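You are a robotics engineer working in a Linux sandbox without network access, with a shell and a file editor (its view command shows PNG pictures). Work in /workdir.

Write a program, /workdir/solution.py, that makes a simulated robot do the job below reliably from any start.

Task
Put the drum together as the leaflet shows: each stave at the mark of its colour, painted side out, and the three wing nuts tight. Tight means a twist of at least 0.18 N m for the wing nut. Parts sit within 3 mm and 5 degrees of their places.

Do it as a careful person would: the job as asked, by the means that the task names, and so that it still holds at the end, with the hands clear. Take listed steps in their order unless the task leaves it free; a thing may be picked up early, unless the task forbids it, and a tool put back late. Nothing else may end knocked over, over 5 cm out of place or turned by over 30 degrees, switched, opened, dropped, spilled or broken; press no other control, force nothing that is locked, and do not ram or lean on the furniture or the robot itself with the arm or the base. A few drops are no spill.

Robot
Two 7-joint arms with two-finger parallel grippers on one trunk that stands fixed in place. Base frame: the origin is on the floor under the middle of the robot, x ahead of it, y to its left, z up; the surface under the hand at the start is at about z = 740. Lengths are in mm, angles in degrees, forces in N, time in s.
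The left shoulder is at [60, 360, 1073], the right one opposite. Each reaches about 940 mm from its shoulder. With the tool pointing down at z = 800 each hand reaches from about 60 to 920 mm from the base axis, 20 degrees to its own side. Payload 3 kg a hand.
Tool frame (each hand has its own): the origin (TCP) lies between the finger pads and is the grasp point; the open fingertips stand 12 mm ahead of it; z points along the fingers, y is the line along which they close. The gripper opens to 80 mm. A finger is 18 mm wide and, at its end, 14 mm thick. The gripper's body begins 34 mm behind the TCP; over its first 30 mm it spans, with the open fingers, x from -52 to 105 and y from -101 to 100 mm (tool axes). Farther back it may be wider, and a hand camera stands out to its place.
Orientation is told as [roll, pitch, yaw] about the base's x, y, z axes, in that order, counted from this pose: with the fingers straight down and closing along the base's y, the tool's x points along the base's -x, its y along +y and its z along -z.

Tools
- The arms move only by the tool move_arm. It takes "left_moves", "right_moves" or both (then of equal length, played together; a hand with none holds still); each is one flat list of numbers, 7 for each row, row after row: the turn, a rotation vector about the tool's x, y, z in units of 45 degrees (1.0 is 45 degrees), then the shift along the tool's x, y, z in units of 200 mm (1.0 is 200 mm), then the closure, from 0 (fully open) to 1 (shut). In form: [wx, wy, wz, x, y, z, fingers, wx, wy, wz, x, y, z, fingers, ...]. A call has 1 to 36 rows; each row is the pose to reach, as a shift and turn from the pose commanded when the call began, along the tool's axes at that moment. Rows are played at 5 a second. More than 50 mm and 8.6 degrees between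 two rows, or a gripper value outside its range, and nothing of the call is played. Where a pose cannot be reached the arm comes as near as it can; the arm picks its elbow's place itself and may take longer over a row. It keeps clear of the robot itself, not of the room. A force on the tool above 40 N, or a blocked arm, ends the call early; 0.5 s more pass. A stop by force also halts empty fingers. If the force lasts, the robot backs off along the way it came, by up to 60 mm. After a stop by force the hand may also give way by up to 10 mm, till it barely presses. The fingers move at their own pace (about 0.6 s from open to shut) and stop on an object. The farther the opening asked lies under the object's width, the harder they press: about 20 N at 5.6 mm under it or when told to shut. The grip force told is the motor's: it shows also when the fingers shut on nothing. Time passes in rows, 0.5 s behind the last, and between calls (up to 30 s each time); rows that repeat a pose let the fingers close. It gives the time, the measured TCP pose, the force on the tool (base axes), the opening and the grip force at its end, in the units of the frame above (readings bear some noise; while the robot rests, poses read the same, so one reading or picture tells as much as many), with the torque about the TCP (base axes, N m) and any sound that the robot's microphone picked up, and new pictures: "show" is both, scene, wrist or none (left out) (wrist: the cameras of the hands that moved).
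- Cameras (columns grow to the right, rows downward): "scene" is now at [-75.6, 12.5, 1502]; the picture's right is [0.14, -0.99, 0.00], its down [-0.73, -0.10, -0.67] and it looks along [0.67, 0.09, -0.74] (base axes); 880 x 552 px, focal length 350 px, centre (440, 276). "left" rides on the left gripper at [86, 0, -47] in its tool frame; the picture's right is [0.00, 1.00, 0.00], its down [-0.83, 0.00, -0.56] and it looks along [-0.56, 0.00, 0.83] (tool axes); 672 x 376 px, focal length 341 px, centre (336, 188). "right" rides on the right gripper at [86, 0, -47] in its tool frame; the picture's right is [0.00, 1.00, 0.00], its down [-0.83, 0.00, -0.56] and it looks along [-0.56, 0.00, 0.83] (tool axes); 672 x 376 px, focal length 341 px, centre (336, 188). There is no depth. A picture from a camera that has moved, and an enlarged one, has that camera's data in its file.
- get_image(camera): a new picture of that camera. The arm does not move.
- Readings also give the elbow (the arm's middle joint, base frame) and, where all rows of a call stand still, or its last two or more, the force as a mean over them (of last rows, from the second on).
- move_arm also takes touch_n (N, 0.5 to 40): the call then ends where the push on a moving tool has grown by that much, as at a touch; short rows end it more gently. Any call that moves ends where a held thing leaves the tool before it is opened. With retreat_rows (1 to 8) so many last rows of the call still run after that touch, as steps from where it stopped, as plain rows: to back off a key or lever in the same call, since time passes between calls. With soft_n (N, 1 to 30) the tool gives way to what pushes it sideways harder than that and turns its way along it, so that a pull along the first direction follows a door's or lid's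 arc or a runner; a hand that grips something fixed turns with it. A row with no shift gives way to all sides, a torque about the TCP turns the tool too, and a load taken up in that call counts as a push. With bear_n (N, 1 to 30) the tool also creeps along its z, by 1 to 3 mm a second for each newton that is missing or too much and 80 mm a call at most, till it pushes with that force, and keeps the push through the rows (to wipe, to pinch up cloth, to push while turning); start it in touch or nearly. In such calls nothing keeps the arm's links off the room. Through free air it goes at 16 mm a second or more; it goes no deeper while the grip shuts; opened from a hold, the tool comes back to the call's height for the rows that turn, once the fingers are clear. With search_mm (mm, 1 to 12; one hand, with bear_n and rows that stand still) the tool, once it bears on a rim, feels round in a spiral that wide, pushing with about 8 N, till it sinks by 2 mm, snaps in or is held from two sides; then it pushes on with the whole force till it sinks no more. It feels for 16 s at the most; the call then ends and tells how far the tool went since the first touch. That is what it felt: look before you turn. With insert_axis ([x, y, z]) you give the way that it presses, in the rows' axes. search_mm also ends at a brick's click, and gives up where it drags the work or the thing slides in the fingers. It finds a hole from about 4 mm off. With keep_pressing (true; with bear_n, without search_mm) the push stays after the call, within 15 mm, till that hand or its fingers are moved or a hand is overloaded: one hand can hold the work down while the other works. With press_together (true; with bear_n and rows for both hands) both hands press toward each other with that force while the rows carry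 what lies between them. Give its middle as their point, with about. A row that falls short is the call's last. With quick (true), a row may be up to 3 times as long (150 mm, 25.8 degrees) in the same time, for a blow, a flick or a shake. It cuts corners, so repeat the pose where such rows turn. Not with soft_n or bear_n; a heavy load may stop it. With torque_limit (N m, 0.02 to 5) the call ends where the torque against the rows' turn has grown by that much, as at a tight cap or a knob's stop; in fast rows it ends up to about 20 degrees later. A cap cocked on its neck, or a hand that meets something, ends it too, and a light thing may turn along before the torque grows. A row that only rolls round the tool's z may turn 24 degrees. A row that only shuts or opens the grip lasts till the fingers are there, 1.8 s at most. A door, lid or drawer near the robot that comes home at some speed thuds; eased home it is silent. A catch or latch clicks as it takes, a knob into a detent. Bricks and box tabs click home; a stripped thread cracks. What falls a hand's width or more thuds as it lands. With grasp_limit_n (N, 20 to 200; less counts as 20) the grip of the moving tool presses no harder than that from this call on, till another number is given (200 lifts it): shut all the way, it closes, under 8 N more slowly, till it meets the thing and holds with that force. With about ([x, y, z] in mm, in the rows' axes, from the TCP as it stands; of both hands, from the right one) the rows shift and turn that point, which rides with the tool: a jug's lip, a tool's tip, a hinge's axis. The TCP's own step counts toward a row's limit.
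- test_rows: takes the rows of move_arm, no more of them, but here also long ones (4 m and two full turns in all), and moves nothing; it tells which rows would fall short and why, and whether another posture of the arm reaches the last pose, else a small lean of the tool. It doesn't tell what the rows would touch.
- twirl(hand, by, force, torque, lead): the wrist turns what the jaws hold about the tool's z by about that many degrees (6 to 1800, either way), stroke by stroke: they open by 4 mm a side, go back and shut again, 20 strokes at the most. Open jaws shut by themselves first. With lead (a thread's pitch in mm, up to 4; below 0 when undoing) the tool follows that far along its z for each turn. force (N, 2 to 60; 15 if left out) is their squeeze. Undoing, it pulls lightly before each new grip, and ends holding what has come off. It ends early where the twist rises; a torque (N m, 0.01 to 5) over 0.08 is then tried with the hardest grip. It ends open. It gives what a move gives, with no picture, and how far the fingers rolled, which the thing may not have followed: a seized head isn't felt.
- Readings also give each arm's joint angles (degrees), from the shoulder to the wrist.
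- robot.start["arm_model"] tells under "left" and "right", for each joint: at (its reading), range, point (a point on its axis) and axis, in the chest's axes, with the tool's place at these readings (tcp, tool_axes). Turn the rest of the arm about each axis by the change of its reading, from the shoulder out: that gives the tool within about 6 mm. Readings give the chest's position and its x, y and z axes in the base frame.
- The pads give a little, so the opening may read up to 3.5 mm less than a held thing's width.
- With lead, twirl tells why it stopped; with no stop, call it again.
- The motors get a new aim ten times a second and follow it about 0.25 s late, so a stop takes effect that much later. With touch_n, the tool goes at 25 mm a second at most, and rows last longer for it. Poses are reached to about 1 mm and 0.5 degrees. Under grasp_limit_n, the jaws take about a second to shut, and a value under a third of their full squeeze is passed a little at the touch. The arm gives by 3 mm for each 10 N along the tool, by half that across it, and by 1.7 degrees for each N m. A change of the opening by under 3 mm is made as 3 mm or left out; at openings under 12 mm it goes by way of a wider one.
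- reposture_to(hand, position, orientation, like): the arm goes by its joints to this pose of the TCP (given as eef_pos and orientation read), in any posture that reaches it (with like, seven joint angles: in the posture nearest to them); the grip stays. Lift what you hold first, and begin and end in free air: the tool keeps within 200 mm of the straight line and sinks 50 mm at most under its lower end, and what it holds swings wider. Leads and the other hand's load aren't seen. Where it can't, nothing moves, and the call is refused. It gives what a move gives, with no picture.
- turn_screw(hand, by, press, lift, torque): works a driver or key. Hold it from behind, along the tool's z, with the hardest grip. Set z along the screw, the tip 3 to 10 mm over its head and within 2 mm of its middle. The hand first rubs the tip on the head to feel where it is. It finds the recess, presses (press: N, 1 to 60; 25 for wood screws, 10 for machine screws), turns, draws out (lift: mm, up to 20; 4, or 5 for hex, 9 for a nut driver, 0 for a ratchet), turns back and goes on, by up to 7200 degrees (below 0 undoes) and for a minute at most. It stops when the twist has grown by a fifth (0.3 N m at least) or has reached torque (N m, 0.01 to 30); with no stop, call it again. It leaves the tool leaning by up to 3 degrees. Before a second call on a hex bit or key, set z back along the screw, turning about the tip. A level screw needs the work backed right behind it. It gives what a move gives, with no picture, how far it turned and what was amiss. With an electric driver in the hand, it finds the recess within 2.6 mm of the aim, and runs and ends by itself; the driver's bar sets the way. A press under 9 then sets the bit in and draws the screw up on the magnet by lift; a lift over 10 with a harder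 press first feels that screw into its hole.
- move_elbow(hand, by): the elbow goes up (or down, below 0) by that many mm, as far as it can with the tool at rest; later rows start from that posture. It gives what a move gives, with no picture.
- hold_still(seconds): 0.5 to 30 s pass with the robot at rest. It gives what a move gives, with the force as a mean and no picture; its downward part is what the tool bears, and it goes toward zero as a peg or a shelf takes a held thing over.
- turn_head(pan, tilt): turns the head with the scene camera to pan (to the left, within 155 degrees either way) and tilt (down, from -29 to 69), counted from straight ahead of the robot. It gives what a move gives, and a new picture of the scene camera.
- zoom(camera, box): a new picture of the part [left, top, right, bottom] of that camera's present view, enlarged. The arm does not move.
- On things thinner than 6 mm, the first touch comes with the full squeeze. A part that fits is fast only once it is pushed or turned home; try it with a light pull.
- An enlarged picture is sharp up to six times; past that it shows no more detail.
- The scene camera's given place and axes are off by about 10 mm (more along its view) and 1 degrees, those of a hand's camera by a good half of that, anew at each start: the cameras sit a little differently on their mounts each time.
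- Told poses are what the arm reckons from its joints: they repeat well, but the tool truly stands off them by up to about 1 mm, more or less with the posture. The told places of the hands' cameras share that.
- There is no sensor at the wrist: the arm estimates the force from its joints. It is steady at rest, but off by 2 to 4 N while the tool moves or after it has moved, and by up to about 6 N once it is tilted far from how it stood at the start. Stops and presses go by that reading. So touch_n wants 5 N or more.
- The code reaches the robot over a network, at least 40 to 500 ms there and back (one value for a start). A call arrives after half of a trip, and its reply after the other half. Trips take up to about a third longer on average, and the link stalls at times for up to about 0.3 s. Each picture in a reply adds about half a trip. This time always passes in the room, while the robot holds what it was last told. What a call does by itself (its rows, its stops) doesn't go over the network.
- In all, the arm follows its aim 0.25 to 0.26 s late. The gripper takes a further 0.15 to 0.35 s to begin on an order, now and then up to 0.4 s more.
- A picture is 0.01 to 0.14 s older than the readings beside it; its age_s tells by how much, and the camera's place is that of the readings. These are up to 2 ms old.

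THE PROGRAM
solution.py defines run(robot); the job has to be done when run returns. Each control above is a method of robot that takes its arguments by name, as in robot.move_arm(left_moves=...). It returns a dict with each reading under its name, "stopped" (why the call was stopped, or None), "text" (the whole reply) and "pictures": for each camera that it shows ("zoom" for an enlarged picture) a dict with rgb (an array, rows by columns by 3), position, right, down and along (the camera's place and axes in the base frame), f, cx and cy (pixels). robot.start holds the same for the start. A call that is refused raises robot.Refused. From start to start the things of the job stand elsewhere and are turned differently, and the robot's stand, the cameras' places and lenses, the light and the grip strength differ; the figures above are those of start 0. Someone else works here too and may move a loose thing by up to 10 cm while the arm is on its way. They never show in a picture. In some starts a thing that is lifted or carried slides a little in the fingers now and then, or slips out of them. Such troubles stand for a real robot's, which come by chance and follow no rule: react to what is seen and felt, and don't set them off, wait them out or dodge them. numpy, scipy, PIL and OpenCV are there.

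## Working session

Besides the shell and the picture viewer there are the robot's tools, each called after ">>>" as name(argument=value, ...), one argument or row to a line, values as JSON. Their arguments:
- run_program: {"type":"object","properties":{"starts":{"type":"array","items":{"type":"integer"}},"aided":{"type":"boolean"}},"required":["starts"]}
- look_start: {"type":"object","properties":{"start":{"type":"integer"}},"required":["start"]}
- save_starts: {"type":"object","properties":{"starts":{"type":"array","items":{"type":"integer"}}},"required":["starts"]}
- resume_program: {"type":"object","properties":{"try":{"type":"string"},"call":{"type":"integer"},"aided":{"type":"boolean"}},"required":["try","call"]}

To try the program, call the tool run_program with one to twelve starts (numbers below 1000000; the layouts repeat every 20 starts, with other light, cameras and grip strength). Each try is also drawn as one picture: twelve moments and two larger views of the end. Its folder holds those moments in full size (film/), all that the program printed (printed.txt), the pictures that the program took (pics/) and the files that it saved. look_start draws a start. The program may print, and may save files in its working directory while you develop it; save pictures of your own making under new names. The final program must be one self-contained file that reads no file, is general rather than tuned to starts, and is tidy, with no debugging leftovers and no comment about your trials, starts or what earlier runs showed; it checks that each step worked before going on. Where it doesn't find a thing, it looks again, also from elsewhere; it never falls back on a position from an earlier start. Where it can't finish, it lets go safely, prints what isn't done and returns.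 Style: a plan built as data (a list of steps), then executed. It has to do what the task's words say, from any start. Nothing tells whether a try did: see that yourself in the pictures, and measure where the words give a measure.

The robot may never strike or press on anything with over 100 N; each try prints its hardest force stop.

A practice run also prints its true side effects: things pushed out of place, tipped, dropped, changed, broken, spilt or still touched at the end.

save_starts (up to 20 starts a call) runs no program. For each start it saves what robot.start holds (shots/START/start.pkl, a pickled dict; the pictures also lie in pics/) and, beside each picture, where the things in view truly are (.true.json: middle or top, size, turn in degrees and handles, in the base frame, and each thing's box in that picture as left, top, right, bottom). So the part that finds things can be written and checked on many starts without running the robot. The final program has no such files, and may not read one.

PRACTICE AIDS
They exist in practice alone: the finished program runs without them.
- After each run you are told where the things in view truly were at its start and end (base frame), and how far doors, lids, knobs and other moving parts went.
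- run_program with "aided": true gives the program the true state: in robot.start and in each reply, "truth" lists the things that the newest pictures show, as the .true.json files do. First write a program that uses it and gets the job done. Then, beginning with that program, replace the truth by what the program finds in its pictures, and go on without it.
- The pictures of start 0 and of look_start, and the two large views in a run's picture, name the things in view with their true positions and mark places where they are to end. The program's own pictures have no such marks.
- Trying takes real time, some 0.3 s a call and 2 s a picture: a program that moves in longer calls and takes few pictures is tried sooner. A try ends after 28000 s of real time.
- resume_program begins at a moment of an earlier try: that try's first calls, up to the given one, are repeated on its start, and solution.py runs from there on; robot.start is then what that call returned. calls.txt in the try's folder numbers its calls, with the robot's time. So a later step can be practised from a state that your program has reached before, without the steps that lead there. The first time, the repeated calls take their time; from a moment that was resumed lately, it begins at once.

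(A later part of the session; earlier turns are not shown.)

```bash
cd /workdir && cat src/h_work.py | head -270
```

```text
# ---------------------------------------------------------------- the work

FULL_TWIST, DRAG = 0.55, 1.5
NUT_SEAT, NUT_START = 191.0, 196.0


class Step:
    """One line of the plan: an action of the worker's, and for a part its seat, a pose in the base's frame.

    entry is how far above the seat the part first meets what takes it, above how far it is held to be
    aimed, and short how far it may be let go. turns are the turns about its axis that leave it
    the same, and lean is how far the tool may lean meanwhile.
    """

    def __init__(self, action, kind, seat=None, entry=0.0, above=50.0, short=0.0, turns=(0,), lean=20.0, colour=None):
        self.action, self.kind, self.colour = action, kind, colour
        self.seat, self.entry, self.above, self.short, self.turns, self.lean = seat, entry, above, short, turns, lean
        self.part, self.done = None, False

    @property
    def name(self):
        return f"{self.colour} {self.kind}" if self.colour else self.kind

    def fits(self, part, base):
        """Whether the part is in this step's seat. A nut may be anywhere on its thread; a stave that is down is in its slot."""
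        local = inv(base.pose @ self.seat) @ part.pose
        off = middle_of(part, local) - part.shape.cloud.mean(0)
        if self.kind == "nut":
            off[2] -= np.clip(off[2], NUT_SEAT - NUT_START, 0)
        if self.kind == "stave":
            off[0] -= np.clip(off[0], -6, 6)
        upright = abs(local[2, 2]) if self.kind == "buffer" else local[2, 2]
        turned = min(abs(wrap(heading(local[:, 0]) - a)) for a in self.turns)
        return part.name == self.name and norm(off) < 3.5 and upright > 0.995 and turned < 12


def make_plan(marks):
    """The leaflet's steps, in its order. marks are the colours at the base's nine slots."""
    rods = polar(ROD_RADIUS, RODS)
    return [
        *(Step("place", "stave", slot, entry=TENON, above=154, lean=42, colour=colour)
          for colour in COLOURS for slot, mark in zip(BASE_SLOTS, marks) if mark == colour),
        Step("place", "ring", shift(z=SEAT_HEIGHTS["ring"]), entry=6.4, above=34, turns=ANY_WAY),
        Step("place", "head", shift(z=SEAT_HEIGHTS["head"]), entry=7, above=34, turns=ANY_WAY),
        Step("place", "hoop", shift(z=SEAT_HEIGHTS["hoop"]), entry=24, above=50, short=6, turns=RODS),
        *(Step("place", "buffer", pose(rod + 179 * Z), entry=21, above=46, turns=ANY_WAY, lean=28) for rod in rods),
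        *(Step("place", "nut", pose(rod + NUT_START * Z), entry=4, above=30, turns=ANY_WAY, lean=3) for rod in rods),
        Step("run_down", "running down of the nuts"),
        Step("tighten", "tightening of the nuts"),
    ]


class Worker:
    def __init__(self, robot):
        self.rig = Rig(robot)
        self.bench = Bench(self.rig)
        self.planner = Planner(self.rig, self.bench)
        self.router = Router(self.planner)
        self.plan, self.origin, self.idle = [], None, {hand: [] for hand in HANDS}

    # ---- looking

    def prepare(self):
        """Makes the plan. Where the things are not found, it looks again with the head turned."""
        rig, (pan, tilt) = self.rig, self.rig.reading["head pan, tilt"]
        for aside in 0, -9, 9, -4:
            with reported():
                if aside:
                    rig.turn_head(pan + aside, tilt)
                for hand in HANDS:
                    self.planner.retire(hand)
                self.explore()
                self.plan = make_plan(self.bench.marks)
                return
            self.bench.forget()

    def explore(self):
        """Finds the base, sets the three cameras right on it and finds the parts."""
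        rig, bench = self.rig, self.bench
        wide, overview = rig.look_wide(), bench.overview()
        if find_base(overview, bench.base) < SHOWS["base"]:
            raise Trouble("the base is not in sight")
        seen_base = bench.base.pose
        bench.base.pose = level(raised(seen_base, TABLE - seen_base[2, 3]))
        for hand in "right", "left":
            self.planner.call_up(hand)
            target, views = at(bench.base.pose) + BASE_HEIGHT * Z, []
            for yaw, aside, opening in (-45, -90, 80), (-20, 110, 30), (45, 90, 55), (20, -110, 15):
                axes = downward(heading(target - rig.arms[hand].points[0]) + yaw)
                rig.move(hand, pose(target - axes @ apply(CAMERA, [aside, 0, 345]), axes), opening=opening)
                views.append(rig.look(hand))
            bench.calibrate(hand, views)
        self.examine([overview], bench.take_stock(wide, overview, seen_base))

    def look_round(self, spot, yaws, radius=None):
        """Pictures of a spot from those sides, by the nearer hand. With a radius, they are enlarged to show that much of it."""
        rig, views = self.rig, []
        hand = min(HANDS, key=lambda h: norm(rig.arms[h].points[0] - spot))
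        self.planner.call_up(hand)
        for yaw in yaws:
            axes = downward(heading(spot - rig.arms[hand].points[0]) + yaw * rig.arms[hand].side)
            tool = pose(spot - axes @ apply(CAMERA, (self.bench.floor + 350 - spot[2]) * Z), axes)
            with contextlib.suppress(Trouble):
                self.planner.travel(hand, self.planner.drawn_in(rig.arms[hand], tool), 80)
                views.append(rig.look_at(spot + polar(radius, span(180, 30)), hand) if radius else rig.look(hand))
        return views

    def examine(self, views, doubtful, most=4):
        """Takes a close look at what may be missing parts in these views."""
        bench, looked = self.bench, []
        for quality, probe in doubtful:
            middle = middle_of(probe)
            if bench.missing(probe.kind) and bench.credible(probe, quality + WORTH_A_LOOK[probe.kind], probe.pose) \
                    and len(looked) < most and all(norm(middle - spot) > 25 for spot in looked):
                looked.append(middle)
                close = self.look_round(middle, (-120, -25, 70), np.ptp(probe.shape.cloud, axis=0).max() / 2 + 40)
                bench.confirm(close + views[:1 + 2 * (probe.kind == "stave")], probe)

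    def survey(self):
        """Looks at all things anew, seeks those that are not where they were, and notes which steps still hold."""
        for _ in range(3):
            self.clear_hands()
            views = self.find_loose()
            self.take_score()
            if not self.bench.review_drum(views):
                return
            self.take_score()

    def find_loose(self):
        """Finds the base, the rack and all loose parts again. Returns the views of the drum."""
        bench = self.bench
        overview = bench.overview()
        bench.track_base(overview)
        bench.track_rack(overview)
        for part in bench.parts:
            part.known &= part.kind != "stave" or part.placed or bench.in_rack(part)
        of_drum = None
        for spot in bench.places_to_look():
            views = [overview] + self.look_round(np.r_[spot, bench.floor + 40], (-65, 65))
            bench.review(views, [p for p in bench.parts if not p.placed])
            self.examine(views, bench.find_missing(views, spot + [[-240], [240]]))
            of_drum = of_drum or views
        return of_drum

    def take_score(self):
        """Notes which parts are in their seats, and so which steps are done."""
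        bench = self.bench
        for step in self.plan:
            if step.action == "place" and not (step.part and step.part.covered):
                step.part = next((p for p in bench.bodies if step.fits(p, bench.base)), None)
                step.done = step.part is not None
                if step.done and step.kind == "stave":
                    step.part.pose = bench.base.pose @ step.seat
        for part in bench.parts:
            part.placed = any(step.part is part for step in self.plan)
        self.note_covered()

    def sight(self, hand, part, hemmed=False):
        """Measures the base and the held part in one pair of pictures. Among its like, the part is left to the hand's camera."""
        rig, bench = self.rig, self.bench
        load = apply(rig.where(part), part.shape.cloud)
        close, scene = rig.look(hand), rig.look_at(np.concatenate([bench.drum_outline(), load]))
        bench.track_base(scene, close)
        if hemmed:
            bench.refine_held([close], part)
        else:
            bench.track_held([close, scene], part)

    # ---- taking and leaving

    def pick(self, move):
        """Takes the part. Tells whether it was where the move was planned for."""
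        rig, bench, planner = self.rig, self.bench, self.planner
        hand, part, planned = move.hand, move.part, move.part.pose
        planner.tried.append(planned @ move.grasp.tool)
        planner.call_up(hand)
        planner.travel(hand, backed(planned @ move.grasp.tool, 38), move.grasp.opening)
        bench.relocate(rig.look(hand), part)
        if displacement(part, planned) > 7:
            return False
        grasp = min(planner.grasps(part), key=move.grasp.unlikeness)
        tool = part.pose @ grasp.tool
        if norm(turn_of(inv(rig.tool(hand)) @ tool)) > 10:
            return False
        rig.move(hand, backed(tool, 26))
        if rig.feel_way(hand, raised(tool, 2 * grasp.flush), 4) > 2.5:
            rig.move(hand, backed(tool, 38))
            raise Trouble(f"something is in the way of the fingers at the {part.name}")
        if grasp.flush:
            rig.feel_way(hand, raised(tool, -4), 1, 5)
        width = rig.set_fingers(hand, 0)
        if not (3 < width < grasp.opening - 3 if grasp.rough else abs(width - grasp.width) < 3):
            rig.set_fingers(hand, grasp.opening)
            rig.move(hand, backed(tool, 38))
            bench.ghosts += [middle_of(part)] * (width < 3)
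            raise Trouble(f"the fingers missed the {part.name}")
        self.origin, racked = part.pose, bench.in_rack(part)
        self.take(hand, part, grasp)
        for goal in pose(planner.way_out(part)) @ rig.tool(hand):
            if rig.feel_way(hand, goal, 5, 14) > 8:
                rig.feel_way(hand, tool)
                self.let_go(hand, grasp.opening)
                raise Trouble(f"the {part.name} does not come away")
        if not racked:
            planner.leave_edge(hand)
        return True

    def drag(self, move):
        """Presses the fingertips on the part, and draws it over the table if its goal lies elsewhere."""
        rig, hand, tool = self.rig, move.hand, move.part.pose @ move.grasp.tool
        self.planner.tried.append(tool)
        self.planner.call_up(hand)
        self.planner.travel(hand, raised(tool, 25), move.grasp.opening)
        if rig.feel_way(hand, raised(tool, -6), 2, 6) < 14 and displacement(move.part, move.goal) > 1:
            rig.feel_way(hand, raised(move.goal @ inv(move.part.pose), -2.5) @ rig.tool(hand), 5, 22)
            move.part.pose = pose((at(rig.tool(hand)) - at(tool)) * [1, 1, 0]) @ move.part.pose
        rig.move(hand, raised(rig.tool(hand), 25), step=8)
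        move.part.known = False

    def tow(self, move):
        """Takes the drum by a rod, lifts that side a little and draws it over the table."""
        rig, bench, hand, before = self.rig, self.bench, move.hand, move.part.pose
        tool = before @ move.grasp.tool
        self.planner.call_up(hand)
        self.planner.travel(hand, raised(tool, 26), move.grasp.opening)
        if rig.feel_way(hand, tool, 4) < 3 and rig.set_fingers(hand, 0) > 3:
            rig.feel_way(hand, raised(tool, 3), 1, 15)
            if rig.feel_way(hand, pose(at(move.goal @ move.grasp.tool) + 3 * Z, tool[:3, :3]), 4, 12) < 20:
                bench.base.pose = move.goal
                bench.follow_base(before)
            rig.feel_way(hand, raised(rig.tool(hand), -4), 1, 12)
        rig.set_fingers(hand, move.grasp.opening)
        rig.move(hand, raised(rig.tool(hand), 38), step=12)

    def take(self, hand, part, grasp):
        self.rig.take(hand, part)
        part.pose = shift(y=-(part.pose @ grasp.tool)[1, 3]) @ part.pose

    def let_go(self, hand, opening):
        self.rig.release(hand)
        self.rig.set_fingers(hand, opening)
        self.rig.move(hand, backed(self.rig.tool(hand), 38), step=12)

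    def put_down(self, hand, part, goal, opening):
        rig = self.rig
        self.planner.travel(hand, raised(goal @ inv(part.pose), 25))
        self.bench.track_held([rig.look(hand)], part)
        rig.feel_way(hand, raised(goal @ inv(part.pose), 7), 4)
        rig.feel_way(hand, raised(goal @ inv(part.pose), -3), 1, 5)
        rig.move(hand, raised(rig.tool(hand), 1))
        self.let_go(hand, opening)
        part.pose = self.router.settled(part, goal)

    def clear_hands(self):
        """Puts back what the hands hold, and parks them."""
        for hand, part in self.rig.held.items():
            if part:
                grasp = Grasp(inv(part.pose), min(self.rig.opening(hand) + 14, 80), self.rig.opening(hand))
                probe = Body(part.kind, part.shape, self.rig.where(part))
                move = self.router.racking(part, hand, grasp) or next(self.router.stagings(probe, [(0, hand, grasp)]), None)
                try:
                    self.put_down(hand, part, move.goal if move else self.origin, grasp.opening)
                except Trouble:
                    if part.hand:
                        self.rig.feel_way(hand, raised(self.rig.tool(hand), -300), 5)
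                        self.let_go(hand, grasp.opening)
                    part.known = False
        for hand in sorted(HANDS, key=lambda h: -self.rig.tool(h)[2, 3]):
            try:
                self.planner.park(hand)
```

```bash
cd /workdir && cat src/h_work.py | tail -n +271
```

```text
            except Trouble:
                self.rig.unwind(hand)
                self.planner.retire(hand)

    def hand_over(self, giver, part, grasp):
        rig, bench, taker = self.rig, self.bench, other(giver)
        self.planner.travel(giver, self.router.meeting(giver, part, inv(part.pose)) @ inv(part.pose))
        bench.track_held([rig.look(giver), rig.look_at(apply(rig.where(part), part.shape.cloud))], part)
        rig.move(taker, backed(rig.where(part) @ grasp.tool, 150), opening=grasp.opening)
        for back in 50, 30:
            rig.move(taker, backed(rig.where(part) @ grasp.tool, back))
            bench.track_held([rig.look(taker)], part)
        tool = rig.where(part) @ grasp.tool
        rig.move(taker, backed(tool, 24))
        if rig.feel_way(taker, tool, 4, 9) > 4 or abs(rig.set_fingers(taker, 0) - grasp.width) > 3:
            rig.set_fingers(taker, grasp.opening)
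            rig.move(taker, backed(tool, 150))
            raise Trouble(f"the {taker} hand missed the {part.name}")
        rig.release(giver)
        self.take(taker, part, grasp)
        rig.set_fingers(giver, rig.opening(giver) + 20)
        rig.move(giver, backed(rig.tool(giver), 120), step=15)
        self.planner.park(giver)

    # ---- the steps

    def insert(self, hand, part, step, seat):
        """Brings the held part over its seat and lowers it in, trying round about where it meets an edge."""
        rig, bench = self.rig, self.bench
        outward = seat[:3, 1] * 6 if step.kind == "stave" else np.zeros(3)

        def aim(rise, aside=np.zeros(3)):
            return raised(bench.base.pose @ pose(aside) @ seat @ inv(part.pose), rise)

        for _ in range(3):
            self.planner.travel(hand, aim(step.above, outward))
            self.sight(hand, part)
            if norm((at(aim(step.above, outward)) - at(rig.tool(hand)))[:2]) < 12:
                break
        points = part.shape.cloud[abs(part.shape.cloud[:, 2] - part.shape.cloud[:, 2].min()) < 1]
        for nudge in [(0, 0), (0, 0), *polar(0.9, [0, 180, 90, 270])[:, :2], *polar(1.7, span(180, 45)[1:])[:, :2]]:
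            rig.move(hand, aim(step.above - 8, outward))
            if rig.feel_way(hand, aim(step.entry + 9, outward), 5) > 4 or rig.reading["stopped"]:
                raise Trouble(f"the {part.name} met something on its way down")
            self.sight(hand, part, step.kind == "stave")
            aside = seat[:3, :2] @ nudge
            rig.settle(hand, aim(step.entry + 3, aside), apply(part.pose, points))
            rig.feel_way(hand, raised(rig.tool(hand), -7), 1)
            proud = (rig.tool(hand) - aim(0))[2, 3]
            if proud < step.entry - 2:
                rig.feel_way(hand, raised(rig.tool(hand), -proud - 4), 2, 9)
                proud = (rig.tool(hand) - aim(0))[2, 3]
            if proud < step.short + 2.9:
                return
            rig.move(hand, raised(rig.tool(hand), step.entry + 8 - proud), aim(step.entry + 9, outward), step=6)
            rig.move(hand, aim(step.above, outward), step=15)
            self.sight(hand, part)
        raise Trouble(f"the {part.name} does not go in")

    def place(self, step):
        """Brings a part for the step one move nearer to its seat."""
        bench, move = self.bench, self.router.first_move(step)
        hand, part, grasp, seat = move.hand, move.part, move.grasp, inv(bench.base.pose) @ move.goal
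        if part is bench.base or not grasp.width:
            (self.tow if grasp.width else self.drag)(move)
            self.survey()
            return
        disturbs = bench.on_base(part)
        if not self.pick(move):
            return
        if not move.seats:
            self.put_down(hand, part, move.goal, grasp.opening)
            if disturbs or (part.kind == "stave" and (grasp.rough or displacement(part, move.goal) > 5)):
                self.survey()
            return
        if move.second:
            self.hand_over(hand, part, move.second)
            hand, grasp = other(hand), move.second
        self.insert(hand, part, step, seat)
        if step.kind == "nut":
            self.start_nut(hand, part, seat)
        else:
            self.let_go(hand, grasp.width + 10)
            part.pose = bench.base.pose @ seat
        step.part, step.done, part.placed = part, True, True
        self.check_seat(hand, part)
        self.note_covered()

    def note_covered(self):
        """A part is out of sight once one of another kind lies on it."""
        for k, step in enumerate(self.plan):
            if step.part:
                step.part.covered = any(later.part and later.kind != step.kind for later in self.plan[k:])

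    def check_seat(self, hand, part):
        close = self.rig.look(hand)
        if part.kind == "nut" or not self.bench.seated([close], part):
            self.bench.track_base(self.rig.look_at(self.bench.drum_outline()), close)
            if not self.bench.seated([close], part):
                part.known = part.kind != "stave"
                raise Trouble(f"the {part.name} does not sit right")

    # ---- the nuts

    def start_nut(self, hand, nut, seat):
        """Turns the nut, which sits on the rod's tip, onto the thread and leaves it."""
        turned, _ = self.rig.roll(hand, 250, 12, bear_n=5)
        self.rig.release(hand)
        nut.pose = pose(at(self.bench.base.pose @ seat) - PITCH * turned / 360 * Z, level(nut.pose)[:3, :3])
        self.rig.set_fingers(hand, WINGS_OPEN)
        self.leave_nut(hand, nut)

    def grip_barrel(self, hand, nut):
        """Takes the nut by its barrel, with the wings between the fingers, which drive them where the barrel slips.

        Returns how far the wrist can turn from there.
        """
        rig, arm = self.rig, self.rig.arms[hand]
        tool = min(nut.pose @ spin(Z, [68, 248]) @ OVER_NUT, key=lambda t: abs(arm.wrist(t) - 55))
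        if abs(arm.wrist(tool) - arm.wrist(rig.tool(hand))) > 10:
            rig.roll(hand, arm.wrist(rig.tool(hand)) - arm.wrist(tool), 22)
        rig.move(hand, tool)
        if not 13 < rig.set_fingers(hand, 0) < 30:
            rig.set_fingers(hand, WINGS_OPEN)
            raise Trouble("the fingers missed a nut's barrel")
        return 150 + arm.wrist(tool)

    def stroke(self, hand, nut, by, each):
        """Turns the gripped nut on. Tells whether the twist stopped the hand."""
        turned, stopped = self.rig.roll(hand, by, each, torque_limit=FULL_TWIST)
        sinks = np.clip(nut.pose[2, 3] - self.bench.floor - NUT_SEAT, 0, PITCH * turned / 360)
        nut.pose = raised(nut.pose, -sinks) @ spin(Z, -turned)
        return stopped

    def slack(self, nut):
        """How far the nut can be turned before it may meet its buffer."""
        return 360 * (nut.pose[2, 3] - self.bench.floor - NUT_SEAT - 0.3) / PITCH

    def pull_tight(self, hand, nut):
        """Turns the nut bit by bit till the wrist bears the full twist or the whole drum turns along.

        The drum takes well over the twist that is asked to be turned on the table. Returns the nut's own turn, or None.
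        """
        rig, bench = self.rig, self.bench
        turned, room, unseen, drag, twists = 0, 0, 0, 0, [0.2, 0.2]
        while drag < DRAG and min(twists[-3:]) < FULL_TWIST and turned < 1200:
            if room < 20:
                rig.set_fingers(hand, WINGS_OPEN)
                self.idle[hand].append(rig.moment(hand)[2])
                room = self.grip_barrel(hand, nut)
                bench.track_drag(hand, nut, unseen)
                unseen = 0
            by = np.interp(max(twists[-2:]), [0.1, 0.2, 0.35], [20, 10, 5])
            stopped = self.stroke(hand, nut, by, 4)
            twists.append(max(rig.moment(hand)[2] - np.median(self.idle[hand]), 0.2 * stopped))
            turned, room, unseen = turned + by, room - by, unseen + by
            if max(twists[-2:]) > 0.1:
                drag, unseen = bench.track_drag(hand, nut, unseen), 0
        rig.set_fingers(hand, WINGS_OPEN)
        return turned - drag if turned < 1200 else None

    def reach_nut(self, nut):
        """Brings the open fingers of the handier hand round the wings of a nut on its rod. Returns that hand."""
        rig, planner = self.rig, self.planner
        ways = [(planner.strain(hand, tool, WINGS_OPEN, nut) + planner.parked(hand), hand, tool)
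                for hand in HANDS for tool in nut.pose @ spin(Z, [0, 180]) @ OVER_NUT]
        _, hand, tool = min(ways, key=lambda w: w[0])
        grasp = inv(nut.pose) @ tool
        planner.call_up(hand)
        planner.travel(hand, backed(tool, 42), WINGS_OPEN)
        self.idle[hand].append(rig.moment(hand)[2])
        self.check_seat(hand, nut)
        rig.move(hand, backed(nut.pose @ grasp, 28))
        if rig.feel_way(hand, nut.pose @ grasp, 4) > 3:
            raise Trouble("something is in the way of the fingers at a nut")
        return hand

    def leave_nut(self, hand, nut):
        """Lifts the open fingers off, and turns the hand so that its camera faces the wings."""
        rig, wrist = self.rig, self.rig.arms[hand].wrist
        tools = [t for t in nut.pose @ spin(Z, [0, 180]) @ OVER_NUT if abs(wrist(t)) < 150]
        tool = min(tools, key=lambda t: abs(wrist(t) - wrist(rig.tool(hand))))
        rig.move(hand, backed(rig.tool(hand), 20), backed(tool, 42))
        self.idle[hand].append(rig.moment(hand)[2])

    def nuts(self):
        return [step.part for step in self.plan if step.kind == "nut"]

    def run_down(self, step):
        """Turns each nut down till it nearly meets its buffer, so that the hoop stays level."""
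        for nut in reversed(self.nuts()):
            if self.slack(nut) > 30:
                hand, stopped = self.reach_nut(nut), False
                while self.slack(nut) > 30 and not stopped:
                    stopped = self.stroke(hand, nut, min(self.slack(nut), self.grip_barrel(hand, nut)), 20)
                    self.rig.set_fingers(hand, WINGS_OPEN)
                    self.bench.track_drag(hand, nut, 8)
                self.leave_nut(hand, nut)
        step.done = True

    def tighten(self, step):
        """Goes round the nuts till one has been pulled tight and the other two are found tight after it."""
        firm = 0
        for nut in self.nuts() * 4:
            hand = self.reach_nut(nut)
            turned = self.pull_tight(hand, nut)
            self.leave_nut(hand, nut)
            firm = 0 if turned is None else firm + 1 if turned < 60 else 1
            if firm == 3:
                step.done = True
                return
        raise Trouble("the nuts do not get tight")

    # ---- the whole job

    def do(self, step):
        for _ in range(8):
            getattr(self, step.action)(step)
            if step.done:
                return
        raise Trouble(f"the {step.name} does not get to its place")

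    def carry_out(self):
        """Works through the plan. After a trouble it looks anew, till that has been in vain too often; a slip is no such case."""
        furthest = in_vain = 0
        for attempt in range(40):
            slips = self.rig.slips
            with reported():
                if attempt or self.bench.missing():
                    self.survey()
                for step in self.plan:
                    if not step.done:
                        self.do(step)
                return
            done = sum(step.done for step in self.plan)
            furthest, in_vain = max(furthest, done), in_vain * (done <= furthest) + (self.rig.slips == slips)
            if in_vain > 6:
                return


def run(robot):
    worker = Worker(robot)
    worker.prepare()
    if not worker.plan:
        print("Nothing is done: the parts of the drum were not found.")
        return
    worker.carry_out()
    with reported():
        worker.clear_hands()
    undone = [step.name for step in worker.plan if not step.done]
    print("Not done: " + ", ".join(undone) if undone else "The drum is put together.")
```

```bash
cd /workdir && cat src/f_bench.py
```

```text
# ---------------------------------------------------------------- what is on the table

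SHOWS = {"base": 0.3, "stave": 0.35, "ring": 0.45, "head": 0.4, "hoop": 0.45, "buffer": 0.55, "nut": 0.34}
UNSURE = {"stave": 0.3, "ring": 0.05, "head": 0.05, "hoop": 0.05, "buffer": 0.08, "nut": 0.08}
WORTH_A_LOOK = {"stave": 0.12, "ring": 0.12, "head": 0.12, "hoop": 0.12, "buffer": 0.18, "nut": 0.12}
MEMBRANE, HANDY = 162.7, np.array([520, 0])


class Bench:
    """Knows where things are, and keeps that up to date."""

    def __init__(self, rig):
        self.rig = rig
        self.forget()

    def forget(self):
        self.floor, self.base = TABLE, Body("base", BASE, shift(z=TABLE))
        self.parts = [Body(kind, shape, shift(z=TABLE)) for kind, shape, count in (
            ("ring", RING, 1), ("hoop", HOOP, 1), ("head", HEAD, 1), ("buffer", BUFFER, 3), ("nut", NUT, 3))
            for _ in range(count)]
        for part in self.parts:
            part.known = False
        self.furniture, self.marks, self.rack, self.bare, self.ghosts = [], [], None, None, []
        self.crowd, self.at_drum = (None, None, None), self.rig.mounts["scene"]
        for mount in self.rig.mounts.values():
            mount.pose = np.eye(4)

    @property
    def bodies(self):
        return [self.base] + self.furniture + [p for p in self.parts if p.known]

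    def obstacles(self, leave_out=None):
        """The surface points of all that lies or stands about, and a search tree over them."""
        bodies = [b for b in self.bodies if b is not leave_out and not b.hand]
        key = [b.pose.tobytes() for b in bodies]
        if key != self.crowd[0]:
            cloud = np.concatenate([apply(b.pose, b.shape.cloud) for b in bodies])
            cloud = cloud[np.unique(np.round(cloud / 3), axis=0, return_index=True)[1]]
            self.crowd = (key, cloud, cKDTree(cloud))
        return self.crowd[1:]

    def overview(self):
        corners = grid(AREA[:, 0], AREA[:, 1] * [0.9, 0.9], [TABLE])
        return self.rig.look_over(np.concatenate([corners, corners[2:] + 120 * Z]))

    def calibrate(self, hand, views):
        """Works out how the hand's camera sits, from its views of the base and of its own fingers."""
        mount, seen = self.rig.mounts[hand], []
        for view in views:
            probe = Body("base", BASE, self.base.pose)
            if find_base(view, probe) > SHOWS["base"]:
                thirds = round(heading((inv(self.base.pose) @ probe.pose)[:, 0]) / 120)
                seen.append((view, inv(view.pose) @ probe.pose @ spin(Z, -120 * thirds)))
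        if len(seen) < 3:
            raise Trouble(f"the {hand} camera does not see the base")
        points = np.concatenate([polar(70, [0, 90, 180, 270], BASE_HEIGHT), polar(ROD_RADIUS, RODS, 100)])
        start = seen[0][0].told @ seen[0][1]

        def unpack(x):
            return pose(x[:3], turn(x[3:6])), pose(at(start) + x[6:9], turn((heading(start[:, 0]) + x[9]) * Z))

        def misses(x):
            sits, base = unpack(x)
            gaps = [apply(view.told @ sits @ local, points) - apply(base, points) for view, local in seen]
            return np.r_[np.ravel(gaps), x[:3] / 12, x[3:6], (base[2, 3] - self.floor) * 0.5]

        mount.pose, self.base.pose = unpack(least_squares(misses, np.zeros(10), loss="soft_l1").x)
        pivot = inv(views[0].told) @ views[0].tools[hand]
        fit(views, [], {mount: (pivot, [1.5, 1.5, 1.5, 0.02, 0.02, 0.1])}, reaches=(2, 1, 0.5))
        sharpen([view for view, _ in seen], self.base, [2, 2, 2, 0.02, 0.02, 1], [])
        self.floor = self.base.pose[2, 3]

    def take_stock(self, wide, view, seen_base):
        """With the base measured by the hands, sets the scene camera right and finds all else. Returns the doubtful sightings."""
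        mount, turns = view.mount, round(heading((inv(self.base.pose) @ seen_base)[:, 0]) / 120)
        mount.pose = inv(view.told) @ self.base.pose @ spin(Z, 120 * turns) @ inv(seen_base) @ view.pose
        fit([view], [self.base], {mount: (mount.pose, [10, 10, 20, 1, 1, 1])})
        if norm(at(mount.pose)) > 70 or norm(turn_of(mount.pose)) > 5:
            raise Trouble("the cameras disagree about the base")
        self.marks = [paint_of(view.colour(apply(self.base.pose, polar(75, 20 + 40 * k + span(12, 2), BASE_HEIGHT)), [self.base]))
                      for k in range(9)]
        self.find_rack(view)
        for seen in self.marks, [p.colour for p in self.parts]:
            if any(seen.count(colour) != 3 for colour in COLOURS):
                raise Trouble("the colours of the marks and staves are not clear")
        self.find_leaflets(wide)
        doubtful = self.find_missing([view])
        flat = [p for p in self.parts if p.known and p.kind != "stave"]
        free = {p: (pose(middle_of(p)), [3, 3, 0.1, 0.1, 0.1, 3]) for p in flat}
        fit([view], [self.base] + flat, {**free, mount: (mount.pose, [3, 3, 3, 0.3, 0.3, 0.3])}, self.bodies)
        self.map_table(view)
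        return doubtful

    def find_rack(self, view):
        probe = Body("rack", FULL_RACK, np.eye(4))
        places = lattice(AREA, 7.0)
        for yaws in 90 + span(30, 6), 270 + span(150, 6):
            found = hunt([view], probe, spread_out(shift(z=self.floor), places, yaws), 7, span(4, 1), FLAT, [self.base])
            if found and found[0][0] > 0.55:
                break
        if not found or found[0][0] < 0.4:
            raise Trouble("the rack of staves is not in sight")
        self.rack = Body("rack", RACK, found[0][1])
        self.furniture.append(self.rack)
        staves = [Body("stave", STAVE, slot) for slot in self.rack_slots()]
        self.parts += staves
        for stave in staves:
            stave.colour = stave_paint([view], stave, self.bodies)

    def find_leaflets(self, view):
        probe = Body("leaflet", LEAFLET, np.eye(4))
        frames = spread_out(shift(z=self.floor), grid(np.arange(600, 1100, 9.0), np.arange(-500, 900, 9.0)), span(24, 3))
        for quality, frame in hunt([view], probe, frames, 9, span(3, 1), [10, 10, 1, 0.3, 0.3, 5], self.bodies, 10):
            if quality > 0.42 and all(norm(at(frame) - at(b.pose)) > 380 for b in self.furniture if b.kind == "leaflet"):
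                self.furniture.append(Body("leaflet", LEAFLET, frame))

    def missing(self, kind=None):
        return [p for p in self.parts if not p.known and kind in (None, p.kind)]

    def credible(self, part, quality, frame):
        """Whether a sighting counts. It has to be clearer where a hand has looked in vain."""
        doubt = 0.05 * sum(norm(middle_of(part, frame) - ghost) < 15 for ghost in self.ghosts)
        return quality - doubt > SHOWS[part.kind] and not self.taken(part, frame)

    def sightings(self, views, part, floor, area):
        """Where the views may show such a part. A large one is sought among the edges that nothing known accounts for."""
        known = self.bodies if part.kind not in SMALL and len(views) > 1 else []
        for view in views:
            view.discount(known, known)
        found = FINDERS[part.kind](views, part, floor, self.bodies, np.clip(area, *AREA))
        if found and known and part.kind in WALLED:
            for view in views:
                view.discount(known, known + [Body(part.kind, part.shape, found[0][1])])
            found[0] = either_way_up(views, part, found[0][1], known)
        for view in views:
            view.discount([], [])
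        return found

    def find_missing(self, views, area=AREA):
        """Looks for the parts whose place is not known. Returns what may be one but does not show clearly, the likeliest first."""
        doubtful = []
        for kind in FINDERS:
            for floor, region in self.levels(kind, area):
                for part in self.missing(kind)[:1]:
                    for quality, frame in self.sightings(views, part, floor, region):
                        if self.missing(kind) and self.credible(part, quality - UNSURE[kind], frame):
                            self.identify(views, kind, frame)
                        else:
                            doubtful.append((quality, Body(kind, part.shape, frame)))
        return sorted(doubtful, key=lambda d: SHOWS[d[1].kind] - d[0])

    def confirm(self, views, probe):
        """Settles by these views whether there is a missing part about where the probe is."""
        middle = middle_of(probe)
        floor = self.level_under(probe) if probe.kind in SMALL else self.floor
        reach = np.ptp(probe.shape.cloud, axis=0).max() / 2 + 25
        for quality, frame in self.sightings(views, probe, floor, middle[:2] + [[-reach], [reach]]):
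            if self.credible(probe, quality, frame) and norm(middle_of(probe, frame) - middle) < reach:
                self.identify(views, probe.kind, frame)
                return
        self.ghosts.append(middle)

    def places_to_look(self):
        """The base, and while parts are missing, where they were last and then all over the table."""
        spots = [at(self.base.pose)[:2]]
        yield spots[0]
        for part in self.parts:
            if not part.known and norm(middle_of(part)[:2]) > 200 and all(norm(middle_of(part)[:2] - s) > 90 for s in spots):
                spots.append(middle_of(part)[:2])
                yield spots[-1]
        for spot in sorted(grid([480, 740], [-280, 20, 320]), key=lambda s: norm(s - spots[-1])):
            if self.missing():
                yield spot

    def levels(self, kind, area):
        """The heights on which such a part may lie, each with its area."""
        yield self.floor, area
        if kind in SMALL and any(p.placed for p in self.parts):
            yield self.floor + MEMBRANE, at(self.base.pose)[:2] + [[-75], [75]]
            yield self.floor + RACK_HEIGHT, at(self.rack.pose)[:2] + [[-120], [120]]

    def identify(self, views, kind, frame):
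        """Settles which of the missing parts it is that has been found."""
        paint = stave_paint(views, Body(kind, STAVE, frame), self.bodies) if kind == "stave" else None
        part = max(self.missing(kind), key=lambda p: (p.colour == paint, -displacement(p, frame)))
        part.pose, part.known = frame, True

    def review(self, views, parts):
        """Checks that these parts are where they were last, as far as the views show those places. The first is the sharpest."""
        for part in parts:
            if part.known and sum(len(view.showing(part, self.bodies)) for view in views) > 60:
                quality, frame = self.spot(views[:1], part)
                if quality < SHOWS[part.kind] + 0.1:
                    quality, frame = max((quality, frame), self.spot(views, part), key=lambda f: f[0])
                part.known = self.credible(part, quality + 0.08 * part.placed, frame)
                stays = (part.placed and part.kind == "buffer") or displacement(part, frame) < 3.5
                if part.placed and part.kind == "nut":
                    part.pose = pose(at(part.pose), level(frame)[:3, :3])
                    part.known = part.known or any(has_colour(view, part, part.pose) for view in views)
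                elif part.known and not stays:
                    part.pose = frame

    def review_drum(self, views):
        """Checks the uppermost parts on the base, unless something large may lie on them. Tells whether one has left its seat."""
        if any(p.kind in WALLED and not p.placed and (not p.known or self.on_base(p)) for p in self.parts):
            return False
        seats = {p: Body(p.kind, p.shape, p.pose) for p in self.parts if p.placed and not p.covered}
        self.review(views, [p for p in seats if p.kind != "stave"])
        for stave in (p for p in seats if p.kind == "stave"):
            outer, top = paints_seen(views, stave, [b for b in self.bodies if b is not stave])[:2]
            stave.known = not outer + top or stave.colour in outer + top or support(views, stave, self.bodies) > SHOWS["stave"]
        return any(not p.known or norm(middle_of(p) - middle_of(seat)) > 2 for p, seat in seats.items())

    def map_table(self, view):
        """Notes how far each spot of the table is from its edge and from things that are not the job's."""
        points, image, seen = chart(view, self.floor, 5.0)
        tints = tint(cv2.GaussianBlur(image, (0, 0), 0.8))
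        wood = abs(tints - np.median(tints[paint_map(image) == 3], 0)).max(-1) < 0.17
        covered = view.hidden(points.reshape(-1, 3), self.bodies).reshape(wood.shape)
        free = ndimage.binary_closing(seen & (wood | ndimage.binary_dilation(covered, iterations=2)))
        self.bare = points.reshape(-1, 3), 5 * ndimage.distance_transform_edt(free).ravel()

    def margin(self, point):
        return self.bare[1][np.linalg.norm(self.bare[0][:, :2] - point[:2], axis=1).argmin()]

    def free_spots(self, room, part, count=6):
        """Spots of the bare table with that much room around, the handiest first."""
        points, margin = self.bare
        apart = cKDTree(self.obstacles(part)[0][:, :2]).query(points[:, :2])[0]
        merit = np.minimum(apart, 170) + np.minimum(margin, room + 40) - 0.12 * np.linalg.norm(points[:, :2] - HANDY, axis=1)
        merit[(margin < room) | (apart < room)] = -np.inf
        spots = []
        while len(spots) < count and np.isfinite(merit.max()):
            spots.append(points[merit.argmax()])
            merit[np.linalg.norm(points - spots[-1], axis=1) < 70] = -np.inf
        return spots

    def drum_outline(self):
        return apply(self.base.pose, np.concatenate([polar(115, span(180, 30), z) for z in (0, ROD_HEIGHT + 10)]))

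    def follow_base(self, before):
        for part in self.parts:
            if part.placed:
                part.pose = self.base.pose @ inv(before) @ part.pose

    def blocked(self, scene):
        return len(scene.showing(self.base, self.bodies)) < 200

    def track_base(self, scene, close=None):
        """Finds the base again in a picture of the scene camera, unless an arm is in its way, and more exactly in one from a hand."""
        before, spread = self.base.pose, [2, 2, 0.05, 0.01, 0.01, 1]
        first = close if close and self.blocked(scene) else scene
        self.base.pose = level(raised(before, self.floor - before[2, 3]))
        if sharpen([first], self.base, spread, self.bodies, (1.5, 0.8)) < 0.45:
            self.base.pose = before
            for reach, step in (12, 2), (130, 4):
                offsets = grid(span(reach, step), span(reach, step), 0, 0, 0, span(4 + reach / 5, step))
                found = self.hunt_drum(first, at(before), offsets, step, 4)
                if found and found[0][0] > SHOWS["base"]:
                    self.base.pose = found[0][1]
                    break
            else:
                raise Trouble("the base is not where it was")
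        self.follow_base(before)
        if close:
            before = self.base.pose
            sharpen([close], self.base, [0.7, 0.7, 0.3, 0.05, 0.05, 0.2], self.bodies, (1.5, 1, 0.6))
            self.follow_base(before)
        if close and first is scene:
            scene.mount = self.at_drum = Mount(scene.mount.pose)
            pivot = inv(scene.told) @ pose(middle_of(self.base))
            fit([scene], [self.base], {scene.mount: (pivot, [1, 1, 0.5, 0.05, 0.05, 0.2])}, self.bodies, (1.5, 0.8))

    def rack_slots(self):
        return self.rack.pose @ RACK_SLOTS

    def in_rack(self, part):
        return part.kind == "stave" and part.pose[2, 2] > 0.99 and \
            np.linalg.norm(at(self.rack_slots()) - at(part.pose), axis=1).min() < 9

    def on_base(self, part):
        return np.linalg.norm((apply(part.pose, part.shape.cloud) - at(self.base.pose))[:, :2], axis=1).min() < 75

    def track_rack(self, view):
        """Follows the rack, with the staves in it, where it has been moved."""
        before = self.rack.pose
        staves = [b for b in self.bodies if self.in_rack(b)]
        others = [b for b in self.bodies if b is not self.rack and b not in staves]
        probe = Body("rack", sum((STAVE.moved(inv(before) @ s.pose) for s in staves), RACK), before)
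        frames = varied(before, before, grid(span(120, 4), span(120, 4), 0, 0, 0, span(32, 4)))
        for quality, frame in hunt([view], probe, frames, 4, span(3, 1), FLAT, others, 4, True)[:1]:
            if quality > support([view], probe, others) + 0.1:
                for body in staves + [self.rack]:
                    body.pose = frame @ inv(before) @ body.pose

    def hunt_drum(self, view, pivot, offsets, step, count):
        """Looks for the base with all that is on it, shifted by the offsets and turned about the pivot."""
        back = inv(self.base.pose)
        shapes = [p.shape.unseen() if p.kind == "nut" else p.shape for p in self.parts if p.placed]
        frames = [back @ p.pose for p in self.parts if p.placed]
        drum = Body("drum", sum(map(Shape.moved, shapes, frames), BASE), self.base.pose)
        return hunt([view], drum, varied(drum.pose, pose(pivot), offsets), step, span(2, 0.7),
                    [2, 2, 0.05, 0.01, 0.01, 1], [b for b in self.bodies if b.hand], count, True)

    def track_drag(self, hand, nut, turned):
        """Follows the drum after the hand has turned that nut by so much. Returns how far the drum has turned along."""
        before, axes = self.base.pose, nut.pose[:3, :3]
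        offsets = grid(span(3, 1.5), span(3, 1.5), 0, 0, 0, np.arange(-turned - 4, 4, 0.8))
        scene = self.rig.look_at(self.drum_outline())
        scene.mount = self.at_drum
        found = self.hunt_drum(self.rig.look(hand) if self.blocked(scene) else scene, at(nut.pose), offsets, 1.5, 2)
        if not found or found[0][0] < SHOWS["base"]:
            raise Trouble("the drum is not where it was")
        self.base.pose = found[0][1]
        self.follow_base(before)
        nut.pose = pose(at(nut.pose), axes)
        return -heading((inv(before) @ self.base.pose)[:, 0])

    def refine_held(self, views, part):
        fit(views, [part], {part: (np.eye(4), [0.7, 0.5, 0.3, 1.5, 1.5, 1.5])}, self.bodies, (2, 1, 0.6))

    def track_held(self, views, part):
        """Measures how the part sits in the fingers. A slide along them shows only in the edges that run across."""
        pivot, before, others = np.eye(4), part.pose, [b for b in self.bodies if b is not part]
        ends = Body(part.kind, part.shape.only(abs(part.shape.edges[:, 1] @ before[2, :3]) < 0.7), before, part.hand)

        def rated(benefit=0.0):
            ends.pose = part.pose
            return min(support(views, part, others), support(views, ends, others) + 0.2) + benefit, part.pose

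        for view in views:
            view.discount([b for b in others if b is self.base or b.placed], self.bodies)
        frames = varied(before, pivot, grid(span(8, 1), 0, np.arange(-2, 15), 0, span(14, 0.7), 0))
        values = sum(scores(view, body, frames, 0.8, view.showing(body, others)) for view in views for body in (part, ends))
        self.refine_held(views, part)
        found = [rated(0.09)]
        for part.pose in peaks(frames, values, 3, 3, part.shape.cloud[[0, -1]]):
            fit(views, [part], {part: (pivot, [1.5, 0.5, 1.5, 1.5, 1.5, 1.5])}, others, (2, 1, 0.6))
            found.append(rated())
        quality, part.pose = max(found, key=lambda f: f[0])
        return quality

    def spot(self, views, part, reach=7.2):
        """Finds a part again that lies or stands about where it did. Returns how well it shows, and its pose."""
        turns = [0] if part.kind in ROUND else span(48 if part.kind == "nut" else 6, 3)
        tilt = 2 if part.kind in ("stave", "nut") else 0.5
        offsets = grid(span(reach, 1.2), span(reach, 1.2), 0, 0, 0, turns)
        frames = varied(part.pose, pose(middle_of(part)), offsets)
        spread = [2, 2, 0.4, tilt, tilt, min(max(turns), 3)]
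        found = hunt(views, part, frames, 1.2, np.unique(np.clip(turns, -2, 2)), spread, self.bodies, 3, part.kind != "nut")
        quality, frame = (found + [(0, part.pose)])[0]
        if part.kind in WALLED:
            still = Body(part.kind, part.shape, part.pose, part.hand)
            there = sharpen(views, still, spread, [b for b in self.bodies if b is not part], (1.5, 0.8))
            quality, frame = (there, still.pose) if there > quality - 0.06 else (quality, frame)
        if part.kind == "stave" and not part.placed:
            outer, top = paints_seen(views, Body("stave", STAVE, frame), [b for b in self.bodies if b is not part])[:2]
            if outer + top and part.colour not in outer + top:
                return 0, part.pose
        return quality, frame

    def relocate(self, view, part):
        """Finds a loose part in a hand's picture, where it was or nearby."""
        middle = middle_of(part)
        found = [self.spot([view], part)]
        if part.kind != "stave" and found[0][0] < 0.68:
            nearby = FINDERS[part.kind]([view], part, self.level_under(part), self.bodies, middle[:2] + [[-130], [130]])
            found += [f for f in nearby if f[0] > found[0][0] + 0.08 and not self.taken(part, f[1])]
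        quality, frame = max(found, key=lambda f: f[0])
        if quality < SHOWS[part.kind] * (0.85 if displacement(part, frame) < 3 else 1):
            part.known = False
            self.ghosts.append(middle)
            raise Trouble(f"the {part.name} is not where it was")
        part.pose = level(frame) if angle(frame[:3, 2], Z) < 3 and part.kind != "stave" else frame

    def level_under(self, part):
        lowest = apply(part.pose, part.shape.cloud)[:, 2].min()
        return self.floor if lowest < self.floor + 3 else lowest

    def taken(self, part, frame):
        """Whether another part of that kind is known to be there."""
        reach, back = np.maximum(0.45 * np.ptp(part.shape.cloud, axis=0), 9), inv(pose(middle_of(part, frame), frame[:3, :3]))
        return any((abs(apply(back, middle_of(p))) < reach).all() for p in self.bodies if p is not part and p.kind == part.kind)

    def seated(self, views, part):
        """Whether the part shows in its seat."""
        quality, frame = self.spot(views, part, 4.8)
        off = inv(part.pose) @ frame
        good = quality > 0.8 * SHOWS[part.kind] and norm(at(off)) < 3.5 and angle(off[:3, 2], Z) < 6
        if good and part.kind == "nut":
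            part.pose = pose(at(part.pose), level(frame)[:3, :3])
        return good
```

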